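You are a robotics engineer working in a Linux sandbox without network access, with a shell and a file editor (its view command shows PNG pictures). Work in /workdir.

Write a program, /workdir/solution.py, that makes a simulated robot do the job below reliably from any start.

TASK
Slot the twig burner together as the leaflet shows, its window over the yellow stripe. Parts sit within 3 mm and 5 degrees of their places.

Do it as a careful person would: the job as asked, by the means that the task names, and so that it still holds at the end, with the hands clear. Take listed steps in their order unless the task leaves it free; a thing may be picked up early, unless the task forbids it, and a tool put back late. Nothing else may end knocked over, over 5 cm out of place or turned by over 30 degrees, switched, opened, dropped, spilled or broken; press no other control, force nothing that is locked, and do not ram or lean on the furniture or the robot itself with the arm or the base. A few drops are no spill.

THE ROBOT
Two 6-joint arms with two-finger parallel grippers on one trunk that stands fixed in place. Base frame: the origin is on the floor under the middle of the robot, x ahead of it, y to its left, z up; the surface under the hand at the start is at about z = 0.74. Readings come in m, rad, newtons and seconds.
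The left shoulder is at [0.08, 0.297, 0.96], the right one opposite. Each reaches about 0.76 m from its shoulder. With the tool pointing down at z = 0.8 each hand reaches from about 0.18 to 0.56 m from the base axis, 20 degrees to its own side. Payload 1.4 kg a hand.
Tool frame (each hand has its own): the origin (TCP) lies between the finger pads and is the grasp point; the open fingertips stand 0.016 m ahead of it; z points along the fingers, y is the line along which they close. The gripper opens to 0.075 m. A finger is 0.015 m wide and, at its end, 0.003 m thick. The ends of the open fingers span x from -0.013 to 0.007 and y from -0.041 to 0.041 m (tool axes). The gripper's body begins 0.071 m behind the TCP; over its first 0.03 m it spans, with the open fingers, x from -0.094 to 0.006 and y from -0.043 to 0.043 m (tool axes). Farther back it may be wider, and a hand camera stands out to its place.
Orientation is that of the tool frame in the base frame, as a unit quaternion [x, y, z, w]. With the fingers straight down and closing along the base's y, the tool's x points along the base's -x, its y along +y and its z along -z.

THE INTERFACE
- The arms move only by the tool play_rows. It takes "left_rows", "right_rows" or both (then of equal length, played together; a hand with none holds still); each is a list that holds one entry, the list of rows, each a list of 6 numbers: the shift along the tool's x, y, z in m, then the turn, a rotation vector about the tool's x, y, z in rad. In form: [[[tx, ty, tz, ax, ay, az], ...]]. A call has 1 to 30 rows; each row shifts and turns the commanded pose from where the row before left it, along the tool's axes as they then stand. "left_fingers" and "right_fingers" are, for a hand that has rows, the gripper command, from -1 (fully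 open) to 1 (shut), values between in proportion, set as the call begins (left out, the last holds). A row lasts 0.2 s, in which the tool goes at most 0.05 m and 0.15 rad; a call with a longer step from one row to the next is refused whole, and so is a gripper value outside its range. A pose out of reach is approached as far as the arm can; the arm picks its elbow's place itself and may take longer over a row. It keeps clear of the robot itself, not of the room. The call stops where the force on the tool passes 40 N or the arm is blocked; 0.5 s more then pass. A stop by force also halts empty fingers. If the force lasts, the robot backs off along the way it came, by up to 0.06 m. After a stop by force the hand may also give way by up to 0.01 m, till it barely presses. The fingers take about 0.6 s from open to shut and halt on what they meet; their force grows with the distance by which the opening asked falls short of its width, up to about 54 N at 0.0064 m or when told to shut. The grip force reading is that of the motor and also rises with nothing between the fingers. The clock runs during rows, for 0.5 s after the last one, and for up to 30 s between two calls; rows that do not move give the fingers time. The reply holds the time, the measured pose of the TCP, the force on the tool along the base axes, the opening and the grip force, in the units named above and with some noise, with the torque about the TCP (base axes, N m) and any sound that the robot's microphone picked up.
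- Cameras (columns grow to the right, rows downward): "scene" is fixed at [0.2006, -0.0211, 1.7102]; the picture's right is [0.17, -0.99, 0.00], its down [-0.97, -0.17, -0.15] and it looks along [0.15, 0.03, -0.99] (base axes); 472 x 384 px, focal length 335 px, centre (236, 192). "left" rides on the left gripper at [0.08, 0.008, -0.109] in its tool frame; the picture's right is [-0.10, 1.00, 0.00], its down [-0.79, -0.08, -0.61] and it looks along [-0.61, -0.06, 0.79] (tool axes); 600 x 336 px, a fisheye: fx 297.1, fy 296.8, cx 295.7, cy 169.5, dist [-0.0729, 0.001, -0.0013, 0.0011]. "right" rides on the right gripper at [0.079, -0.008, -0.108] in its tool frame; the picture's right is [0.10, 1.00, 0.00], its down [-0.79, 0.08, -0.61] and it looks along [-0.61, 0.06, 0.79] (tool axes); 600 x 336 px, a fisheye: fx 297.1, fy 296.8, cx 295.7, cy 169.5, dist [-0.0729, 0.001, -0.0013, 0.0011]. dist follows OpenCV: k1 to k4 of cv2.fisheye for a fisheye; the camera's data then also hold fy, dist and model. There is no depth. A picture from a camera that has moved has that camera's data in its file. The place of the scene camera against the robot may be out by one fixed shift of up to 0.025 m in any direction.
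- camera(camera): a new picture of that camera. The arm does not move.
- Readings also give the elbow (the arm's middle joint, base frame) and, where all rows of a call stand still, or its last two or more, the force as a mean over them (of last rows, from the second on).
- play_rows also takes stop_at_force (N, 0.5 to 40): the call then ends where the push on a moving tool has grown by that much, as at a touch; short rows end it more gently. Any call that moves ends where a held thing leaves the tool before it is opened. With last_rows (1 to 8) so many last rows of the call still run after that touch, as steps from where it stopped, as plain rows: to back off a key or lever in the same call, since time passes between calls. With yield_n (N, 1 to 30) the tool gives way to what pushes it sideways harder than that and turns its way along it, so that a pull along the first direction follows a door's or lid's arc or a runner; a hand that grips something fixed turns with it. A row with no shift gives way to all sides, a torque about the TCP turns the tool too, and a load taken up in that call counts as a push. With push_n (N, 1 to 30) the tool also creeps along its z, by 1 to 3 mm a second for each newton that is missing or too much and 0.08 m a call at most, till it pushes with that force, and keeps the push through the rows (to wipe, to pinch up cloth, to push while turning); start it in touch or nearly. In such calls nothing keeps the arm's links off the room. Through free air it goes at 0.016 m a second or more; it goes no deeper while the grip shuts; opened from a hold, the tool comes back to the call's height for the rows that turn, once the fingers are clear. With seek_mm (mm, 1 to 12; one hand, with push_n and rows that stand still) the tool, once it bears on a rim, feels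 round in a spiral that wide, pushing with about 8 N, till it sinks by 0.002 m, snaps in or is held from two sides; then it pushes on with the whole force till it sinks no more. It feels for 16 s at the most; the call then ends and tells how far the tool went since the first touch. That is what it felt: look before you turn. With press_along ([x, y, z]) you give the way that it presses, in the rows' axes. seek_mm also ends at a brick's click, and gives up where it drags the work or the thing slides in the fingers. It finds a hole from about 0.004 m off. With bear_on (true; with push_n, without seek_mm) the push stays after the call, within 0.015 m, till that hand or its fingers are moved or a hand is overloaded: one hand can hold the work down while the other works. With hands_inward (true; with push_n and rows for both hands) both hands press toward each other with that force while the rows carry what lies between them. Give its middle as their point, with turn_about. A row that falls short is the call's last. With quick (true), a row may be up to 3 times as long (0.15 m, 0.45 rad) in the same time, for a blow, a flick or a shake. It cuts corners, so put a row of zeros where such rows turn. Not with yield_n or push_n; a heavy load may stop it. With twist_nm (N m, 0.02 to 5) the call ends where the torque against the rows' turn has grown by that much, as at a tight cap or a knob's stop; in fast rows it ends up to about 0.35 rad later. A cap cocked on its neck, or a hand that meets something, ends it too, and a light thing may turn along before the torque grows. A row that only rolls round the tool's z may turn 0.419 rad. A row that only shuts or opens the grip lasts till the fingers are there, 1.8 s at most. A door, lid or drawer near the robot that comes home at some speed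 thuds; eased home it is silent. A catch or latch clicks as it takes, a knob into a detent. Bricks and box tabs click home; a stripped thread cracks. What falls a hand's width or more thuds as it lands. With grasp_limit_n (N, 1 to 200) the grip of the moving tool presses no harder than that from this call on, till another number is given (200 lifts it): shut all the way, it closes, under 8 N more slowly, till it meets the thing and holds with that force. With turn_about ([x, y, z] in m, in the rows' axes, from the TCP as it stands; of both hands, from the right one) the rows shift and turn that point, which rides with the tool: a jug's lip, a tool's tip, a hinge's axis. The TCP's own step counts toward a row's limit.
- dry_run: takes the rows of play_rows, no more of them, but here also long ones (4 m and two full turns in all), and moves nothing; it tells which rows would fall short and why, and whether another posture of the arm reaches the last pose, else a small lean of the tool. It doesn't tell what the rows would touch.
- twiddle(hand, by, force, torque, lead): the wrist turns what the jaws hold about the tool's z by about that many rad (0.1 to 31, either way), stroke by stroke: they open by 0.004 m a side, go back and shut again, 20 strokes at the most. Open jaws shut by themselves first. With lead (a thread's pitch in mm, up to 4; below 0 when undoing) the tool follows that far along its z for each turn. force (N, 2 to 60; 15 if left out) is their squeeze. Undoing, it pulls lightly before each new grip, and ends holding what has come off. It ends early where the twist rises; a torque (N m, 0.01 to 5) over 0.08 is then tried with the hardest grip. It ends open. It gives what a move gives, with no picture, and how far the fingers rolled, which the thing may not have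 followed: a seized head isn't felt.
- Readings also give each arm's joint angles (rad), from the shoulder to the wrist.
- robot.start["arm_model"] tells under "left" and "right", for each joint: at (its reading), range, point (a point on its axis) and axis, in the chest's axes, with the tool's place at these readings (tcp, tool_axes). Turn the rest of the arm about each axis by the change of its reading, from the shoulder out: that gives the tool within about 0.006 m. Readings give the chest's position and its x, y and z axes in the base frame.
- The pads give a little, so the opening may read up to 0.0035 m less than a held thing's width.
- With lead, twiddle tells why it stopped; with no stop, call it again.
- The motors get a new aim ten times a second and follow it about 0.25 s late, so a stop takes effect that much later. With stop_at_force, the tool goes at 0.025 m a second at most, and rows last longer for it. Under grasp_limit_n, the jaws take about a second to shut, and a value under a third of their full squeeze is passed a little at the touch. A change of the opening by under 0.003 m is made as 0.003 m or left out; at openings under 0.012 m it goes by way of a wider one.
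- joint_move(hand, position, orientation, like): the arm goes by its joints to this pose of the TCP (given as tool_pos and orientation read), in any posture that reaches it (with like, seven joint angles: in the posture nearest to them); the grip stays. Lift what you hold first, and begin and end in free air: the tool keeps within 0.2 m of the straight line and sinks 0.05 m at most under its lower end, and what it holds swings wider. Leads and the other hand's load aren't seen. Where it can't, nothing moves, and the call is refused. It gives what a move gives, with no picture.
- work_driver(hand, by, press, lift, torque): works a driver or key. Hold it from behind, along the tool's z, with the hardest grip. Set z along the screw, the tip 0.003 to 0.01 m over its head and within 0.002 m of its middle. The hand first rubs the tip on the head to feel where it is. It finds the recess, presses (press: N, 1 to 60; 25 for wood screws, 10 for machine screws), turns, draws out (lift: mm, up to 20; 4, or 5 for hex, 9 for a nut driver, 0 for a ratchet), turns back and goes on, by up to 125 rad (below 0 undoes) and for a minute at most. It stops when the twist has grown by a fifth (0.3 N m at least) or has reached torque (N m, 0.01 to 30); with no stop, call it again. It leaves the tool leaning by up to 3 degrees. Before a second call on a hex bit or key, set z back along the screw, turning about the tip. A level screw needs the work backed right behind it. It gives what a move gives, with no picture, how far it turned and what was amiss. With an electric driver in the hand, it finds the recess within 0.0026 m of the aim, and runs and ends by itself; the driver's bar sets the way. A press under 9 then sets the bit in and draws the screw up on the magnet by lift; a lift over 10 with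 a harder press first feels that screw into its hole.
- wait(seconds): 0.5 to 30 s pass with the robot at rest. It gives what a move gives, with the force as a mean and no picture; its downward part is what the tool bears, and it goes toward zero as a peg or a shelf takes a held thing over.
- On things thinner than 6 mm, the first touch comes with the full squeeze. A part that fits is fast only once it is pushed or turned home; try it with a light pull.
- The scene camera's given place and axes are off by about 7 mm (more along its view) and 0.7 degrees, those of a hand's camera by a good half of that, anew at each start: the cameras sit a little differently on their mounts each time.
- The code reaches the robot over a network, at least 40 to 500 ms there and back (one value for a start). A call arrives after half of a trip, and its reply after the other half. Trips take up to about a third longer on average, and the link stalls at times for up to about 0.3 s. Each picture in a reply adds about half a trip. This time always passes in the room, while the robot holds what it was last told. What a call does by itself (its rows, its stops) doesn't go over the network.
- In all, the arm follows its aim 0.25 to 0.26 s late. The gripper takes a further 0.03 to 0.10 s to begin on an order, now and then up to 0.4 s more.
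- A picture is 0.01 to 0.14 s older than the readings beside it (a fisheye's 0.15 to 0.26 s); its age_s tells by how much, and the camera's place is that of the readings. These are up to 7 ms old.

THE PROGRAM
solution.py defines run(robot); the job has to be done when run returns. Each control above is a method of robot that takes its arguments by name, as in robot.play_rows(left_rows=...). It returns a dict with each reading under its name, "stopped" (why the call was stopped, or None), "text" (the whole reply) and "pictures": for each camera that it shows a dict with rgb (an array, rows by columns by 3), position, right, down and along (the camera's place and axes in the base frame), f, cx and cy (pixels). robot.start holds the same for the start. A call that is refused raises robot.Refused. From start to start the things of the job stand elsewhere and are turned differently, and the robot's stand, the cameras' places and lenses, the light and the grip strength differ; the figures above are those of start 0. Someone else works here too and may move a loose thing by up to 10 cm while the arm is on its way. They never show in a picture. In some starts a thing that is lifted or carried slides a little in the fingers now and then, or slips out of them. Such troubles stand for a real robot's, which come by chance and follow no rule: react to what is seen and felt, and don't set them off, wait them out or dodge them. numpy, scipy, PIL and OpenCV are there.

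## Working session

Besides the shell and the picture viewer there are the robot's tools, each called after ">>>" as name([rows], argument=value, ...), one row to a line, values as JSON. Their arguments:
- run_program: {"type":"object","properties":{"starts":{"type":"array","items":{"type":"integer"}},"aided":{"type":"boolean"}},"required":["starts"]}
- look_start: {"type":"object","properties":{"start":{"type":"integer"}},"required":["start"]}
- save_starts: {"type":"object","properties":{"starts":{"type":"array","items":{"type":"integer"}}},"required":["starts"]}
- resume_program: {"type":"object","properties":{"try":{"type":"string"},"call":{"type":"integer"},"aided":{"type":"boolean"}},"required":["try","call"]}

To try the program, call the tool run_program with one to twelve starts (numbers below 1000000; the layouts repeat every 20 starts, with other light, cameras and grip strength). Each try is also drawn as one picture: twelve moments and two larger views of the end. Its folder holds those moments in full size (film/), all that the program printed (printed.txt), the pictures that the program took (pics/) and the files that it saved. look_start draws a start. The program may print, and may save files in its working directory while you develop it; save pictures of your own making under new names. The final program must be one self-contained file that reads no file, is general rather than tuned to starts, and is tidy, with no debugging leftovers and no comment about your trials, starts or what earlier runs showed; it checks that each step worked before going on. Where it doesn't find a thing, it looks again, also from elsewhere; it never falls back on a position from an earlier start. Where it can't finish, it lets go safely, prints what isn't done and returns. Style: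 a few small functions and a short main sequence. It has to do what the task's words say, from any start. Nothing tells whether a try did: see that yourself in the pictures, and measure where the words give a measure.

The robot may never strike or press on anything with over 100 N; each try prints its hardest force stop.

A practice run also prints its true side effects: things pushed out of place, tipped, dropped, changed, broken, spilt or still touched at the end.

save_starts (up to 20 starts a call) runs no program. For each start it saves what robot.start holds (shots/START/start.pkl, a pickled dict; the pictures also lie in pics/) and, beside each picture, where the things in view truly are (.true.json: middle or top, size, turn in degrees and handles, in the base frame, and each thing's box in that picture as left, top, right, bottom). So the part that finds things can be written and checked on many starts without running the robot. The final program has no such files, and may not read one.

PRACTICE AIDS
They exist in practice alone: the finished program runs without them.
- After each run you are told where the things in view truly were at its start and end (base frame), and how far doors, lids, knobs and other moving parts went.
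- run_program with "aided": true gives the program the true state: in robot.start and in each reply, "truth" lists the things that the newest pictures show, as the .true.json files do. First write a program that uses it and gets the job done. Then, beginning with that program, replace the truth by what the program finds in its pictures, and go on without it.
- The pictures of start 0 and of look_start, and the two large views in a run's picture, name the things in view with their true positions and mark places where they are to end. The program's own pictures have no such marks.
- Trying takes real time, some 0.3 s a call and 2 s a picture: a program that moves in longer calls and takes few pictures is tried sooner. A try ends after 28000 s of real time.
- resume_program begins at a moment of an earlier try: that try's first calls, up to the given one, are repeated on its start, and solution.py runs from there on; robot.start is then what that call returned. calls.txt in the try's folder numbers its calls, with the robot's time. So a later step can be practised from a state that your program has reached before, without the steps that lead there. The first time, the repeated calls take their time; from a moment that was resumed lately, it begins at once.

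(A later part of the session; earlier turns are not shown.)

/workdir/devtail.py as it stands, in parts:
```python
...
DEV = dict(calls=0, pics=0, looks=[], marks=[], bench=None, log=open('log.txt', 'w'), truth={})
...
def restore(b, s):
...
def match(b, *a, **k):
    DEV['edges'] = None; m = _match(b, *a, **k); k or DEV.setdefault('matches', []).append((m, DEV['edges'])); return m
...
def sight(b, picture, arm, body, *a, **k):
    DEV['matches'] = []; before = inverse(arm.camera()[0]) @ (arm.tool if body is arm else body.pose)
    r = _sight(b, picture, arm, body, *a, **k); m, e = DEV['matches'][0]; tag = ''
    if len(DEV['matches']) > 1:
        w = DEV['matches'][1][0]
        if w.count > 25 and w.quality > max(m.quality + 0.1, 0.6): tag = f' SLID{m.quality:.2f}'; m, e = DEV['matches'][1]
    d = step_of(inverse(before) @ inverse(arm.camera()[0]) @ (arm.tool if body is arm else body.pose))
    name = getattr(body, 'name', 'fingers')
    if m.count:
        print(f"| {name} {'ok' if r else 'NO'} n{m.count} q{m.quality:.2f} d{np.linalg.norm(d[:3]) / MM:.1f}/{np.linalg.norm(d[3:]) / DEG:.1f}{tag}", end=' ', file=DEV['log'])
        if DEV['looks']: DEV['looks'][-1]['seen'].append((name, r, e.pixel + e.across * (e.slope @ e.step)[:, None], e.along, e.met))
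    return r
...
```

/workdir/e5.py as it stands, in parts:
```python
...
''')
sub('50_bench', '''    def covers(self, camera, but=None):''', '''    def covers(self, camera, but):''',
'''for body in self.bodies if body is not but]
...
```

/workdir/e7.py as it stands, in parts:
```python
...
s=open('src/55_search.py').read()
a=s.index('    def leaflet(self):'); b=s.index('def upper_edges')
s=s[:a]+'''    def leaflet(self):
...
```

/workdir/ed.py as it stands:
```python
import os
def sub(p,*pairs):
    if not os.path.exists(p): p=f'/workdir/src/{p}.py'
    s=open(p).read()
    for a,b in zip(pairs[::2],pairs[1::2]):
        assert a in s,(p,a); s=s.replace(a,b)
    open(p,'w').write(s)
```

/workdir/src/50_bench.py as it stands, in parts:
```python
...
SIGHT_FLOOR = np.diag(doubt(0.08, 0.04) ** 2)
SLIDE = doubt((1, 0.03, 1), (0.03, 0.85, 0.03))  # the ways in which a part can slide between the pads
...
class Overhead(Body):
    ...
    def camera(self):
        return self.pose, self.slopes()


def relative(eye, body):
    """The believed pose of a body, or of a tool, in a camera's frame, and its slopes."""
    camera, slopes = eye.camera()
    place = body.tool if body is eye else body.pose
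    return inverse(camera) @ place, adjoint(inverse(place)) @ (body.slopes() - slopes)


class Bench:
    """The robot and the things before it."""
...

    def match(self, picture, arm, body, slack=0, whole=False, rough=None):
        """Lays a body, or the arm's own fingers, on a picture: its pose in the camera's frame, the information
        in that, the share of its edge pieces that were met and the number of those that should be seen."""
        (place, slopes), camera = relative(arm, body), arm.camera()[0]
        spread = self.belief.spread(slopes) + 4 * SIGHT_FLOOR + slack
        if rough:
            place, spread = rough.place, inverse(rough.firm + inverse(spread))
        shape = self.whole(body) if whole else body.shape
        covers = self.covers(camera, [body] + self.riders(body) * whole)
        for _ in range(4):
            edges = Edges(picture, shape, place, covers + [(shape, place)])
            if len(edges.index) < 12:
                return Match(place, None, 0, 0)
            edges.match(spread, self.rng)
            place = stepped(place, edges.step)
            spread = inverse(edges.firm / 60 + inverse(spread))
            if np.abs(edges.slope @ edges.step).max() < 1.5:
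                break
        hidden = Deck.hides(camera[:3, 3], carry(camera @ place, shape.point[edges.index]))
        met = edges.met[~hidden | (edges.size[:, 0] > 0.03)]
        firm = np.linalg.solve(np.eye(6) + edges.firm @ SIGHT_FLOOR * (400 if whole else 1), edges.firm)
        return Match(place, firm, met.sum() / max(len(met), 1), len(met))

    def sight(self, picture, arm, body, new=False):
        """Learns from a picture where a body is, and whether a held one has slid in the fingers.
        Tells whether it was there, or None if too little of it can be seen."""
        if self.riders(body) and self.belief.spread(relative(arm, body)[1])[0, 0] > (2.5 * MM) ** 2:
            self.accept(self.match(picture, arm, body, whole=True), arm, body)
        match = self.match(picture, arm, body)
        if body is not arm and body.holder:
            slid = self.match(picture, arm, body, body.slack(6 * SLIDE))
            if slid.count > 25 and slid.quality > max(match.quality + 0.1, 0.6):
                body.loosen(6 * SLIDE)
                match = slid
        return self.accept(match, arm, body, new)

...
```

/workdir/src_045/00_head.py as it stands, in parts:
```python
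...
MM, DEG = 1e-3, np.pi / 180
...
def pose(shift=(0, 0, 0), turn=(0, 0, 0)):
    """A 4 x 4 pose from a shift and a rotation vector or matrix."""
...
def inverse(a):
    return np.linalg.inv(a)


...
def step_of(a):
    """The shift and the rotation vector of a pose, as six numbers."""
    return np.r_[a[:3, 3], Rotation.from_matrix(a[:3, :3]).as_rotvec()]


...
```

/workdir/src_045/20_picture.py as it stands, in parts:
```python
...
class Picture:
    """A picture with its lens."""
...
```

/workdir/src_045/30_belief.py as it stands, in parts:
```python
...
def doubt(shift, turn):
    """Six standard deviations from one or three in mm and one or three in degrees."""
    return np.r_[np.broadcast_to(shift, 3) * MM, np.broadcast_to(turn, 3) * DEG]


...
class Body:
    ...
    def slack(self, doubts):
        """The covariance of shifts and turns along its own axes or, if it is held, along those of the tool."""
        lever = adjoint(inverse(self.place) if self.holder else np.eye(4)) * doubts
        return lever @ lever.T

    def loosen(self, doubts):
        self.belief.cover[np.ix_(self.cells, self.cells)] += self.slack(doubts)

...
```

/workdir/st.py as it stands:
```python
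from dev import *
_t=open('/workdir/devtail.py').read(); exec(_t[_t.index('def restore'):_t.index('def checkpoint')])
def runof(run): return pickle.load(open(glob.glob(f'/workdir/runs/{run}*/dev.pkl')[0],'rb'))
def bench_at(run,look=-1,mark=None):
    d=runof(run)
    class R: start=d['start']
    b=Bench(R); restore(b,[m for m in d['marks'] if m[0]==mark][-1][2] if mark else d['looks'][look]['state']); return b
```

View /workdir/view/a.png

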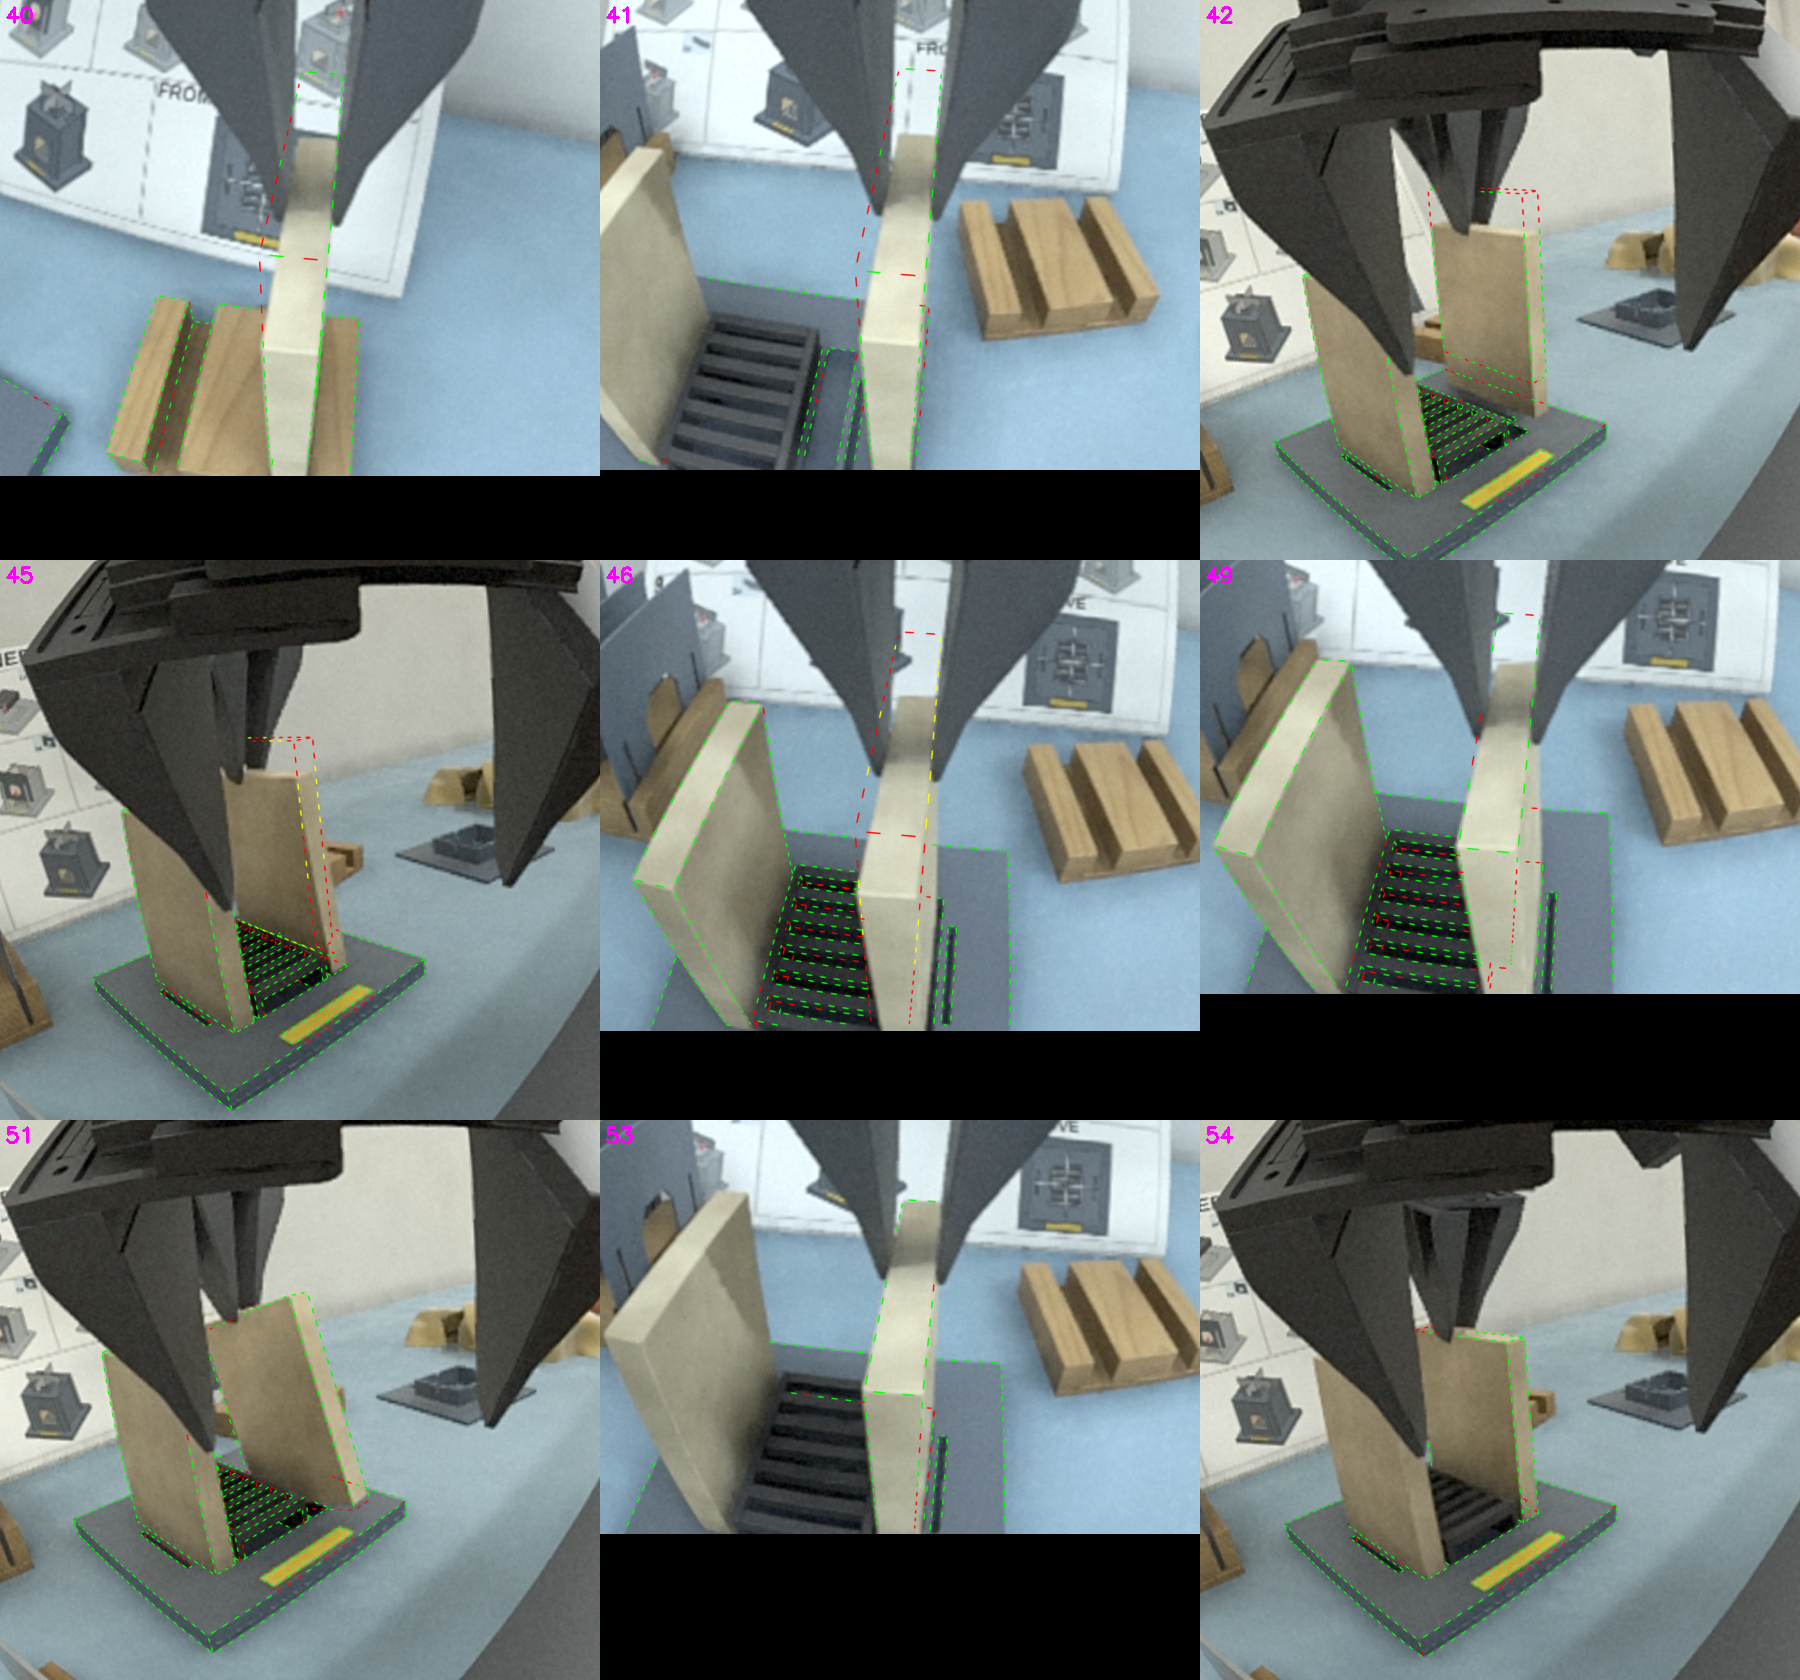

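```bash
cd /workdir && cat > /tmp/e.py <<'E'
from ed import sub
sub('50_bench', """    def match(self, picture, arm, body, slack=0, whole=False, rough=None):
        \"\"\"Lays a body, or the arm's own fingers, on a picture: its pose in the camera's frame, the information
        in that, the share of its edge pieces that were met and the number of those that should be seen.\"\"\"
        (place, slopes), camera = relative(arm, body), arm.camera()[0]
        spread = self.belief.spread(slopes) + 4 * SIGHT_FLOOR + slack
""", """    def match(self, picture, arm, body, slide=None, whole=False, rough=None):
        \"\"\"Lays a body, or the arm's own fingers, on a picture: its pose in the camera's frame, the information
        in that, the share of its edge pieces that were met and the number of those that should be seen.\"\"\"
        (place, slopes), camera = relative(arm, body), arm.camera()[0]
        spread = self.belief.spread(slopes) + 4 * SIGHT_FLOOR
        if slide is not None:
            place, spread = place @ pose(-slide * Z), spread + body.slack(6 * SLIDE)
""", """            slid = self.match(picture, arm, body, body.slack(6 * SLIDE))
            if slid.count > 25 and slid.quality > max(match.quality + 0.1, 0.6):
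                body.loosen(6 * SLIDE)
""", """            slides = [self.match(picture, arm, body, slide) for slide in np.arange(0, body.hold, 9 * MM)]
            slid = max(slides, key=lambda slid: slid.quality * (slid.count > 25))
            if slid.count > 25 and slid.quality > max(match.quality + 0.1, 0.6):
                body.loosen(10 * SLIDE)
""")
sub('/workdir/devtail.py', "w = DEV['matches'][1][0]", "k_ = max(range(1, len(DEV['matches'])), key=lambda i: DEV['matches'][i][0].quality * (DEV['matches'][i][0].count > 25)); w = DEV['matches'][k_][0]", "m, e = DEV['matches'][1]", "m, e = DEV['matches'][k_]")
E
PYTHONPATH=. python3 /tmp/e.py; cat > t39.py <<'E'
"""held-part matches with the slide hypotheses"""
import sys,glob
from st import *
for d in sorted(glob.glob(f'runs/{sys.argv[1]}*'))[int(sys.argv[2])::int(sys.argv[3])]:
    run=d.split('/')[1]; D=runof(run)
    class R: start=D['start']
    b=Bench(R); n=0
    for i,L in enumerate(D['looks']):
        if L['side']=='scene': continue
        held=[a['held'] for a in L['state']['arms'] if a['held']]
        if not held or held[0] not in [s[0] for s in L['seen']]: continue
        restore(b,L['state']); arm=[a for a in b.arms if a.side==L['side']][0]; pic=Picture(L['data']); part=[p for p in b.parts if p.holder][0]
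        b.sight(pic,arm,b.foot); n+=1
        m=b.match(pic,arm,part); ss=[b.match(pic,arm,part,s) for s in np.arange(0,part.hold,9*MM)]
        ok=lambda s: s.count>25 and s.quality>max(m.quality+.1,.6)
        best=max(ss,key=lambda s:s.quality*(s.count>25))
        if ok(best) or ok(ss[0]):
            now=relative(arm,part)[0]
            print(run[4:],i,'own' if part.holder is arm else 'oth',part.name,round(m.quality,2),m.count,'|',*[f'{s.quality:.2f}/{s.count} {(step_of(inverse(now)@s.place)/doubt(1,1))[[0,2,4]].round(0)}' for s in ss],'NEW' if not ok(ss[0]) or best.quality>ss[0].quality+.03 else '')
E
export OMP_NUM_THREADS=1 OPENBLAS_NUM_THREADS=1; time (python3 t39.py 046 0 2 > /tmp/a0 & python3 t39.py 046 1 2 > /tmp/a1; wait); cat /tmp/a0 /tmp/a1 | sed 's/  */ /g' | cut -c1-180
```

```text
start148 82 own plain plate 0.68 84 | 0.79/86 [ 6. -5. -3.] 0.79/83 [ 7. -4. -4.] 
start148 83 oth plain plate 0.55 169 | 0.75/171 [ 5. -6. -1.] 0.75/171 [ 5. -6. -1.] 
start148 84 own plain plate 0.68 84 | 0.80/84 [ 0. -6. -1.] 0.79/83 [ 0. -6. -1.] 
start151 23 own fire grate 0.56 212 | 0.77/218 [-1. -5. 2.] 0.77/218 [-1. -5. 2.] 
start151 35 own left liner 0.57 44 | 0.77/43 [ 3. -4. -1.] 0.78/41 [ 3. -4. -1.] 0.54/36 [ -1. -16. 1.] 
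start151 59 own right side plate 0.58 101 | 0.63/103 [-2. -6. 2.] 0.81/102 [ -4. -10. 2.] NEW
start151 60 oth right side plate 0.43 127 | 0.76/134 [ -7. -10. 2.] 0.76/134 [ -8. -10. 2.] 
start151 62 own right side plate 0.57 92 | 0.67/101 [12. 4. -6.] 0.71/99 [12. 1. -5.] NEW
start155 40 own right liner 0.66 61 | 0.68/61 [-3. 1. -0.] 0.70/58 [-3. -4. -0.] 0.86/46 [ -1. -24. -2.] NEW
start155 41 own right liner 0.44 61 | 0.63/59 [-3. 1. -1.] 0.67/57 [-1. -4. -3.] 0.83/44 [ -2. -23. -1.] NEW
start155 42 oth right liner 0.55 82 | 0.54/82 [-4. 5. 2.] 0.81/82 [ -6. -24. 2.] 0.81/81 [ -6. -24. 2.] NEW
start155 43 own right liner 0.62 58 | 0.65/58 [ 1. 1. -1.] 0.66/55 [ 1. -4. -1.] 0.82/43 [ 0. -23. -0.] NEW
start155 44 own right liner 0.34 58 | 0.55/52 [ 19. -13. -10.] 0.56/54 [ 19. -13. -10.] 0.60/54 [ 18. -18. -8.] NEW
start155 45 oth right liner 0.37 62 | 0.57/56 [-7. 4. 6.] 0.58/55 [-8. -5. 6.] 0.70/57 [-10. -23. 6.] NEW
start155 46 own right liner 0.32 58 | 0.59/52 [ 19. -13. -10.] 0.61/54 [ 19. -13. -10.] 0.63/53 [ 17. -18. -8.] NEW
start155 48 oth right liner 0.37 61 | 0.53/55 [-16. 2. 11.] 0.67/53 [-20. -21. 11.] 0.63/62 [-20. -21. 11.] NEW
start155 49 own right liner 0.33 58 | 0.62/59 [ 21. -12. -10.] 0.61/59 [ 21. -12. -9.] 0.62/59 [ 21. -12. -9.] 
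start155 51 oth right liner 0.35 58 | 0.69/65 [-30. -8. 15.] 0.70/65 [-29. -8. 15.] 0.70/66 [-29. -8. 15.] 
start155 53 own right liner 0.45 38 | 0.65/43 [12. -1. -4.] 0.65/43 [12. -1. -4.] 0.41/45 [ 18. -16. -6.] 
start155 54 oth right liner 0.29 52 | 0.73/56 [-11. 4. 4.] 0.75/55 [-11. 4. 4.] 0.58/53 [-13. -21. 4.] 
start152 41 own right liner 0.67 59 | 0.83/59 [ 3. -5. -2.] 0.83/59 [ 3. -5. -2.] 0.84/56 [ 3. -5. -2.] 
start152 69 oth left side plate 0.48 144 | 0.80/141 [-0. -6. -1.] 0.80/141 [-0. -6. -1.] 
start156 34 own left liner 0.62 54 | 0.84/60 [ 2. -7. -1.] 0.84/59 [ 2. -7. -1.] 0.84/60 [ 2. -7. -1.] 
start156 58 own right side plate 0.63 78 | 0.81/77 [ 3. -6. -2.] 0.81/75 [ 5. -6. -3.] 
real	0m59.282s
user	1m51.851s
sys	0m1.747s
```

```bash
cd /workdir && ./fa 046_start157 'window plate'; ./fa 046_start156 'plain plate'; ./fa 045_start139 'window plate'; ./fa 045_start140 ' plate' | tail -4; ./fa 046_start148 'plain plate';  ./fa 046_start155 'plain plate'; ./fa 046_start157 'plain plate'
```

```text
157 w s5,0,4 l5,0,-8 l5,0,-24 l4,0,-34 l5,-1,-48 s1,0,-54 V0.2:1,0,-53 l0,-1,-60 V-0.3:0,0,-51 l0,-1,-56 l0,-1,-57 s0,0,-52 V-0.3:0,0,-52 l0,0,-59 l0,0,-68 l0,0,-79 l0,-1,-98 l0,-1,-109 l0,-1,-110 l0,-1,-110 M
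157 w s4,0,4 l6,0,-9 l4,0,-25 l5,0,-35 l4,-1,-47 s0,0,-52 V-0.2:-1,0,-51 l-1,-1,-60 V-0.1:0,0,-50 l0,-1,-58 l0,-1,-71 l0,0,-82 l-1,0,-98 l0,-1,-109 l0,-1,-110 l0,-1,-110 M
157 w s5,0,4 l6,-1,-9 l5,0,-22 l5,-1,-35 l5,-2,-47 s0,-1,-52 V-0.0:0,-1,-52 l0,-1,-61 V0.0:0,-1,-52 l0,-1,-59 l1,-1,-69 l1,-1,-77 l1,-1,-83 l1,-1,-96 l0,-1,-110 l0,0,-110 l0,0,-110 L
156 p s6,1,3 l0,3,0 l0,3,-1 s6,0,10 l6,0,-6 l6,0,-16 l5,1,-22 l4,1,-24 l2,0,-36 l3,0,-48 s5,0,-51 V5.5:5,0,-51 l5,0,-60 l2,0,-66 s-1,0,-50 V5.2:-2,0,-51 s5,0,-52 V5.0:4,0,-52 l7,-1,-56 l7,0,-57 s4,0,-51 V5.0:4,0,-52 l4,0,-53 l5,1,-55 s6,0,-52 V4.9:5,-1,-53 l4,-1,-54 l4,0,-55 s5,0,-49 V5.0:4,0,-50 l5,0,-51 l7,-1,-57 s5,0,-51 V5.0:5,0,-52 l5,0,-54 l5,0,-55 s6,0,-49 V4.9:5,0,-50 l4,0,-50 l6,1,-57 s4,0,-52 V5.0:3,0,-52 l4,0,-50 l8,0,-56 M
156 p s5,0,4 l6,0,-9 l5,1,-22 l6,1,-39 l5,0,-49 V5.0:5,0,-50 l6,0,-62 s3,0,-50 V4.5:3,1,-50 s4,0,-52 V5.9:5,0,-53 l6,0,-58 l4,0,-64 l0,0,-71 l0,-1,-80 l0,0,-88 l0,0,-98 l0,0,-111 l0,0,-111 L
139 w s4,0,5 l2,-4,-5 l2,-2,-13 l3,-2,-18 l3,-2,-18 s4,-2,-8 l3,-2,-16 l3,-2,-17 s5,0,-9 l6,-1,-21 l5,-1,-36 l5,-1,-49 s1,-1,-52 V0.2:1,0,-52 l0,-1,-62 V0.0:0,0,-53 l-1,-2,-59 l0,-1,-72 l0,-1,-82 l0,-2,-96 l0,-1,-110 l1,-1,-110 l1,-1,-110 M
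139 w s5,0,4 l5,-1,-9 l4,0,-22 l4,-1,-31 l5,-1,-37 l4,-1,-49 s0,-1,-53 V-0.2:0,0,-52 l-1,-1,-58 l0,-1,-64 s0,-1,-52 V0.1:0,0,-52 l0,-1,-56 l0,-1,-58 l0,-1,-72 l0,-1,-84 l0,-2,-98 l1,-2,-108 l0,-2,-110 l0,-2,-110 L
140 p s4,1,5 l5,-1,-6 l5,-1,-24 l5,-1,-34 l5,-1,-47 s4,-1,-54 V5.2:4,0,-54 l4,0,-60 s0,0,-52 V0.2:0,0,-52 l2,0,-58 l2,1,-68 l1,1,-76 l1,1,-86 l1,1,-100 l1,1,-108 l1,1,-109 l1,1,-110 M
140 p s5,0,4 l4,0,-7 l5,1,-23 l5,0,-34 l5,1,-46 s0,0,-52 V0.2:1,1,-53 l-1,0,-59 l-1,0,-63 V0.2:1,2,-54 l1,1,-59 l1,1,-69 l0,1,-79 l0,1,-83 l1,1,-95 l2,1,-109 l1,1,-110 l2,1,-110 L
140 w s6,0,5 l5,-1,-7 l4,-1,-22 l4,0,-34 l4,-1,-49 s-1,0,-52 V-0.2:-1,-1,-52 l-2,-1,-61 V-0.0:0,0,-51 l1,0,-56 l0,0,-58 l0,0,-73 l1,0,-82 l0,0,-86 l0,0,-97 l0,0,-109 l0,-1,-109 l0,0,-110 M
140 w s6,0,4 l6,0,-7 l5,-1,-24 l5,0,-37 l6,0,-45 l6,-1,-49 s0,0,-52 V0.1:0,-1,-53 l0,-1,-61 V0.1:0,-1,-52 l0,0,-58 l1,-1,-70 l0,-1,-81 l0,-1,-96 l0,0,-110 l0,0,-110 l-1,-1,-110 L
148 p s4,-1,4 l4,1,-8 l4,1,-22 l4,1,-30 l6,2,-34 l7,1,-50 s5,1,-50 V5.2:3,1,-48 s4,2,-52 V5.3:4,1,-51 l4,1,-67 s-3,0,-55 V-3.1:-2,1,-55 l-3,2,-55 l-2,1,-57 s-2,1,-51 V0.3:-1,1,-51 l-3,1,-60 l0,2,-71 l-1,2,-80 l0,2,-84 l-1,3,-94 l-1,3,-95 l-1,2,-110 l-1,2,-110 l-1,3,-110 L
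155 p s4,1,4 l6,0,-11 l5,0,-18 l4,0,-23 l5,0,-35 l5,1,-47 s5,0,-52 V5.4:4,0,-52 s5,0,-52 V5.3:4,0,-52 l5,0,-60 l6,0,-64 s-2,0,-54 V0.2:-2,0,-54 s0,1,-49 V-0.3:2,0,-49 s0,0,-52 V-0.2:0,0,-53 l0,0,-58 l-1,0,-65 l-1,0,-75 l0,0,-86 l0,0,-100 l0,0,-110 l0,0,-110 l0,0,-110 L
157 p s0,-1,1 l1,0,-13 l1,0,-23 l1,0,-36 l1,0,-50 s6,0,-54 V5.3:7,0,-53 s6,0,-50 V5.3:6,0,-49 l5,0,-54 l5,0,-65 s4,-1,-49 V5.3:4,0,-49 s5,0,-51 V5.3:4,0,-50 l7,0,-58 l4,0,-66 l3,0,-73 l1,0,-78 l0,0,-89 l0,0,-99 l0,0,-109 l0,0,-110 l-1,0,-111 L
```

```bash
cd /workdir && head -60 runs/046_start154/log.txt | sed 's/  */ /g; s/\[ /\[/g' | cut -c1-150 | grep . | grep -v '^look [0-9]* [slr] $'
```

```text
| fingers ok n108 q0.82 d3.0/0.1 | fingers ok n110 q0.72 d6.4/0.2 
 search scene foot plate 0.62 [357.5 27.5 0. ]
 bearing left foot plate 0.51 0.77 355
| foot plate ok n276 q0.84 d0.5/0.9 
 bearing right foot plate 0.64 0.77 357
| foot plate ok n278 q0.84 d0.4/0.2 
 search scene bar comb 0.71 [522.5 -125. -5. ]
 search scene liner comb 0.39 [257.5 172.5 -20. ]
 search scene flue top 0.59 [370. -212.5 -45. ]
 search scene fire grate 0.52 [230. -122.5 20. ]
 search scene plate comb 0.5 [430. 210. 0.]
 bearing right bar comb 0.53 0.4 210
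 bearing left liner comb 0.2 0.43 261
 bearing right flue top 0.61 0.69 308
| flue top ok n349 q0.70 d0.4/0.1 
 bearing right fire grate 0.55 0.71 240
| fire grate ok n281 q0.70 d0.4/0.1 
 bearing left plate comb 0.59 0.72 642
| plate comb ok n212 q0.80 d0.5/0.1 
 search left bar comb 0.5 [545. -197.5 -50. ]
 search left liner comb 0.22 [450. -445. -55.]
 bearing right bar comb 0.16 0.25 203
 search right bar comb 0.57 [532.5 -130. -5. ]
 search right liner comb 0.24 [265. 167.5 -15. ]
 bearing right bar comb 0.51 0.38 196
 search left bar comb 0.54 [530. -187.5 -50. ]
 search left liner comb 0.28 [260. 202.5 -20. ]
 bearing right bar comb 0.2 0.34 205
 bearing left liner comb 0.25 0.39 259
 search right bar comb 0.55 [532.5 -115. 10. ]
 search right liner comb 0.29 [250. 187.5 -15. ]
```

```bash
cd /workdir && for a in '046_start157 window' '045_start139 window' '045_start140 window' '045_start140 plain'; do set -- $a; echo "== $a"; awk "/== mark fit $2/{f=1;next} /== mark/{f=0} f" runs/$1/log.txt | grep -B4 '> tried' | grep -v '^ *lower\|^--' | sed 's/  */ /g; s/\[ /\[/g; s/ F \[.*//' | grep . | cut -c1-220; done; grep 'lower' runs/046_start157/log.txt | tail -42 | grep -B1 -A2 ' -110\. ' | head -12 | sed 's/  */ /g'
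```

```text
== 046_start157 window
look 107 l | foot plate ok n12 q0.73 d1.3/0.2 | window plate ok n68 q0.76 d0.6/0.2 
look 108 r | foot plate ok n82 q0.73 d0.2/0.0 | window plate ok n163 q0.70 d0.5/0.1 
 > tried off [0.3 -1.1 3.3] [-1.2 0.4 -0.3] sd [0.5 0.3 0.4] [0.1 0.3 0.3]
look 123 l | foot plate ok n13 q0.71 d0.2/0.0 | window plate ok n71 q0.71 d0.3/0.0 
look 124 r | foot plate ok n83 q0.73 d0.1/0.0 | window plate ok n163 q0.71 d0.5/0.1 
 > tried off [0.3 -1.1 1.5] [-1.2 0.2 0. ] sd [0.5 0.3 0.4] [0.1 0.3 0.3]
== 045_start139 window
look 104 l | window plate ok n56 q0.73 d0.1/0.1 
look 105 r | foot plate ok n82 q0.71 d0.1/0.1 | window plate ok n162 q0.72 d0.2/0.1 
 > tried off [0.5 0.7 3.3] [-0.3 -0. 0.2] sd [0.6 0.6 0.5] [0.1 0.3 0.3]
look 113 l | foot plate NO n12 q0.45 d0.0/0.0 | window plate ok n58 q0.75 d0.1/0.0 
look 114 r | foot plate ok n83 q0.71 d0.0/0.0 | window plate ok n162 q0.73 d0.4/0.1 
 > tried off [0.4 1.5 1.2] [0.4 -0. 0. ] sd [0.6 0.6 0.5] [0.1 0.3 0.3]
== 045_start140 window
look 111 l | window plate ok n53 q0.78 d0.4/0.0 
look 112 r | foot plate ok n56 q0.77 d0.0/0.0 | window plate ok n138 q0.72 d0.5/0.1 
 > tried off [0.2 0. 3.2] [-0.7 0.3 -0.1] sd [0.9 0.5 0.4] [0.1 0.3 0.3]
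look 120 l | window plate ok n55 q0.78 d0.3/0.0 
look 121 r | foot plate ok n56 q0.77 d0.0/0.0 | window plate ok n136 q0.70 d0.4/0.1 
 > tried off [0.8 0.9 0.2] [0.3 -0.1 0.3] sd [0.9 0.5 0.4] [0.1 0.3 0.3]
== 045_start140 plain
look 95 l | foot plate ok n24 q0.64 d0.3/0.1 | plain plate ok n45 q0.78 d0.3/0.0 
look 96 r | foot plate ok n48 q0.72 d0.0/0.0 | plain plate ok n73 q0.76 d0.5/0.1 
 > tried off [2.1 -0.3 2.3] [-0.6 -0.1 0.5] sd [1.1 0.3 0.5] [0.1 0.4 0.2]
 lower rot (-0.4 0.2 -0.1) lag (3 6 2 / 1.5 -1.4 -0.1) F (0.3 -1.2 -2.7) sg -1 -1 [ 0. 0. -96.2 0. ] [ 0.8 -0.9 -96.2]
 lower rot (-0.5 0.2 0.0) lag (4 7 1 / 1.7 -1.6 -0.3) F (0.2 0.1 -2.0) sg -1 -1 [ 0. 0. -110. 0.] [ 0.5 -0.6 -109.6]
 lower rot (-0.5 0.1 -0.1) lag (5 7 -2 / 1.7 -1.7 -0.3) F (0.6 -0.2 2.3) sg -1 -1 [ 0. 0. -114. 0.] [ 0.3 -0.2 -110.2]
 lower rot (-0.4 0.0 0.2) lag (5 8 -6 / 1.6 -1.7 -0.5) F (0.6 0.1 3.8) sg -1 -1 [ 0. 0. -114. 0.] [ 0.2 -0.3 -110.4]
```

```bash
cd /workdir && awk "/== mark pick window/{f=1;next} /== mark pick/{f=0} f" runs/046_start157/log.txt | grep -v '^ *lower\|^ *steer\|^ *side' | sed 's/  */ /g; s/\[ /\[/g; s/ F \[.*tcp/ tcp/; s/ sd \[[^]]*\] \[[^]]*\]//' | grep . | cut -c1-200 | grep -A3 -B2 '>' | tail -42; grep -h '> tried' runs/04[56]*/log.txt | sed 's/.*off \[//; s/\].*//' | awk '{z=$3; h[int(z*2+100.5)-100]++} END{for(k=-8;k<10;k++) printf "%.1f:%d ", k/2, h[k]}'
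```

```text
look 95 l | foot plate ok n39 q0.85 d0.5/0.1 | plate comb ok n169 q0.78 d0.3/0.1 | window plate ok n113 q0.73 d0.3/0.1 
look 96 l | foot plate ok n43 q0.84 d0.4/0.0 | plate comb ok n184 q0.80 d0.2/0.0 | window plate ok n127 q0.69 d0.2/0.0 
 > gripped off [-130. 96.3 -6. ] [0. -0. 83.4] tcp in part [-1.4 0.9 108.5] call 342
look 97 l | foot plate ok n35 q0.79 d0.4/0.0 | plate comb ok n152 q0.76 d0.7/0.1 | window plate ok n119 q0.69 d0.5/0.1 
 > lifted off [-130.1 95.7 39.4] [-0.1 0. 83.6] tcp in part [-1.7 -0.1 108.8] call 345
look 98 l | window plate ok n119 q0.71 d0.2/0.0 
== mark fit window plate call 348
look 99 r | foot plate ok n95 q0.76 d3.2/0.3 | window plate ok n214 q0.78 d0.9/0.0 | right side plate ok n114 q0.50 d0.2/0.4 | left side plate ok n100 q0.54 d0.2/0.6 
--
look 107 l | foot plate ok n12 q0.73 d1.3/0.2 | window plate ok n68 q0.76 d0.6/0.2 
look 108 r | foot plate ok n82 q0.73 d0.2/0.0 | window plate ok n163 q0.70 d0.5/0.1 
 > tried off [0.3 -1.1 3.3] [-1.2 0.4 -0.3] tcp in part [-0.8 -0.1 108. ] call 386
look 109 l | window plate ok n118 q0.69 d0.0/0.1 
 > missed off [0.2 -2.5 134.3] [-0.1 -0.2 0.1] tcp in part [-1. -0.1 108. ] call 393
look 110 r | foot plate ok n101 q0.75 d0.2/0.1 | window plate ok n204 q0.78 d0.4/0.1 | right side plate ok n110 q0.53 d0.2/0.5 | left side plate ok n98 q0.54 d0.2/0.5 
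look 111 l | window plate ok n118 q0.70 d0.0/0.0 | right side plate ok n99 q0.66 d0.5/0.0 
look 112 r | foot plate ok n102 q0.77 d0.1/0.1 | window plate ok n169 q0.72 d0.6/0.1 | right side plate ok n101 q0.54 d0.1/0.4 | left side plate ok n61 q0.56 d0.1/0.3 
--
look 115 l | window plate ok n98 q0.72 d0.0/0.0 | right side plate ok n63 q0.65 d0.4/0.0 | left side plate ok n71 q0.76 d0.5/0.4 
look 116 l | foot plate ok n12 q0.51 d0.7/0.1 | window plate ok n118 q0.71 d0.1/0.1 
 > missed off [0.5 -0.1 134. ] [-0. -0.1 -0.1] tcp in part [-1. -0.1 108. ] call 430
look 117 r | foot plate ok n102 q0.75 d0.1/0.1 | window plate ok n202 q0.77 d0.8/0.0 | right side plate ok n109 q0.51 d0.1/0.4 | left side plate ok n96 q0.54 d0.2/0.1 
look 118 l | foot plate ok n12 q0.51 d0.1/0.0 | window plate ok n118 q0.71 d0.0/0.0 | right side plate ok n78 q0.63 d0.4/0.0 
look 119 r | foot plate ok n102 q0.76 d0.0/0.1 | window plate ok n188 q0.73 d0.6/0.1 | right side plate ok n75 q0.55 d0.2/0.3 | left side plate ok n69 q0.58 d0.1/0.0 
--
look 123 l | foot plate ok n13 q0.71 d0.2/0.0 | window plate ok n71 q0.71 d0.3/0.0 
look 124 r | foot plate ok n83 q0.73 d0.1/0.0 | window plate ok n163 q0.71 d0.5/0.1 
 > tried off [0.3 -1.1 1.5] [-1.2 0.2 0. ] tcp in part [-0.8 -0.1 107.9] call 460
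look 125 r | foot plate ok n83 q0.74 d0.0/0.0 | window plate ok n173 q0.74 d0.4/0.4 
look 126 l | foot plate ok n27 q0.63 d0.3/0.0 | window plate ok n84 q0.69 d0.6/0.2 
 > left off [0. -0.9 1.1] [-0.8 0. 0. ] tcp in part [-0.4 -1.5 153.1] call 465
look 127 l | foot plate ok n51 q0.65 d0.6/0.1 | left liner ok n43 q0.69 d0.3/3.4 | right liner ok n69 q0.69 d0.4/3.6 
 liner tops [36.2 -36.3]
-4.0:0 -3.5:0 -3.0:0 -2.5:0 -2.0:0 -1.5:1 -1.0:6 -0.5:46 0.0:100 0.5:54 1.0:17 1.5:6 2.0:6 2.5:1 3.0:3 3.5:2 4.0:0 4.5:0 
```

```bash
cd /workdir && awk "/^look 11[0-6] /{f=1} /^look 117/{f=0} f" runs/046_start157/log.txt | sed 's/  */ /g; s/\[ /\[/g; s/ sd \[[^]]*\] \[[^]]*\]//' | grep . | cut -c1-150 | tail -22;  ./fa 046_start157 'window' 2 | tail -1
```

```text
 steer rot (-0.1 -5.6 0.2) lag (3 4 5 / 1.1 -0.9 0.0) F (-0.2 0.4 -2.3) sg -1 -1 [5. 0. 4. 0. 5.5] [4.4 -0.4 4.1]
 lower rot (-0.1 -5.0 0.1) lag (5 4 4 / 1.2 -1.4 -0.1) F (0.2 0.2 -2.0) sg -1 -1 [5. 0. -9.2 5.5] [5.6 -0.5 -8.6]
 lower rot (-0.1 -5.1 0.2) lag (4 5 7 / 1.3 -1.8 -0.2) F (0.7 0.9 -2.4) sg -1 -1 [5. 0. -22.4 5.5] [4.5 -0.2 -25.4]
 lower rot (-0.1 -5.3 0.1) lag (5 5 6 / 1.3 -2.0 -0.3) F (1.5 0.6 -2.8) sg -1 -1 [5. 0. -35.7 5.5] [4.6 -0.5 -35.4]
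 lower rot (-0.1 -5.8 -0.1) lag (4 5 5 / 1.3 -1.7 -0.2) F (3.3 3.9 -2.4) sg -1 -1 [5. 0. -49. 5.5] [3.7 -0.6 -47.4]
 steer rot (-0.0 -5.5 0.1) lag (5 6 7 / 1.4 -1.7 -0.2) F (-0.9 -1.2 -2.5) sg -1 -1 [0.4 0. -51.5 0. 5.5] [-0.4 -0.4 -51.5]
look 112 r | foot plate ok n102 q0.77 d0.1/0.1 | window plate ok n169 q0.72 d0.6/0.1 | right side plate ok n101 q0.54 d0.1/0.4 | left side plate ok n6
look 113 l | foot plate NO n14 q0.31 d0.0/0.0 | window plate ok n101 q0.74 d0.0/0.0 | right side plate ok n67 q0.66 d0.7/0.0 | left side plate ok n72 
 side [-0.2] [-0.6 -0.2 -50.8]
 lower rot (0.1 -5.6 -0.1) lag (5 7 3 / 1.3 -1.6 -0.2) F (-0.3 0.7 -2.4) sg -1 -1 [-0.2 0. -63.5 5.5] [-0.7 -0.7 -60.2]
look 114 r | foot plate ok n102 q0.75 d0.1/0.2 | window plate ok n160 q0.72 d0.4/0.0 | right side plate ok n101 q0.54 d0.1/0.5 | left side plate ok n6
look 115 l | window plate ok n98 q0.72 d0.0/0.0 | right side plate ok n63 q0.65 d0.4/0.0 | left side plate ok n71 q0.76 d0.5/0.4 
 side [-0.1] [0.5 -0.4 -50.5]
 lower rot (0.1 -5.5 0.0) lag (5 7 2 / 1.3 -1.7 -0.3) F (-0.2 0.3 -0.7) sg 1 -1 [-0.1 0. -61. -5.5] [-0.1 -1. -57.9]
 lower rot (-0.2 -0.4 -0.1) lag (4 7 8 / 1.8 -1.3 0.0) F (-1.1 -1.7 -3.6) sg 1 -1 [0. 0. -66. 0.] [-0.2 -0.8 -71. ]
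 lower rot (-0.4 -0.1 -0.1) lag (5 8 6 / 2.1 -1.2 0.1) F (-0.4 -0.2 -2.4) sg 1 -1 [0. 0. -84. 0.] [0.3 -0.4 -81.5]
 lower rot (-0.5 0.5 -0.2) lag (5 9 7 / 2.2 -1.7 0.2) F (-0.5 -0.8 -2.9) sg 1 -1 [0. 0. -97. 0.] [-1.1 -0. -98.1]
 lower rot (-0.3 0.3 -0.1) lag (6 9 6 / 2.0 -2.0 -0.1) F (-1.2 -0.2 -0.8) sg 1 -1 [0. 0. -110. 0.] [-0.5 -0.9 -109.3]
 lower rot (-0.3 0.3 -0.0) lag (6 9 2 / 2.0 -2.3 -0.1) F (-1.3 -0.7 1.2) sg 1 -1 [0. 0. -114. 0.] [-0.4 -0.9 -109.7]
 lower rot (-0.1 -0.0 -0.0) lag (7 10 -3 / 1.8 -2.2 -0.2) F (-0.5 0.1 4.1) sg 1 -1 [0. 0. -114. 0.] [0.1 -1. -109.6]
look 116 l | foot plate ok n12 q0.51 d0.7/0.1 | window plate ok n118 q0.71 d0.1/0.1 
 > missed off [0.5 -0.1 134. ] [-0. -0.1 -0.1] F [-3.5 2.8 -4.7] w 0.0028 lag [-1.1 0.2 -4.4] tcp in part [-1. -0.1 108. ] call 430
157 w s4,0,4 l6,0,-9 l4,0,-25 l5,0,-35 l4,-1,-47 s0,0,-52 V-0.2:-1,0,-51 l-1,-1,-60 V-0.1:0,0,-50 l0,-1,-58 l0,-1,-71 l0,0,-82 l-1,0,-98 l0,-1,-109 l0,-1,-110 l0,-1,-110 M
```

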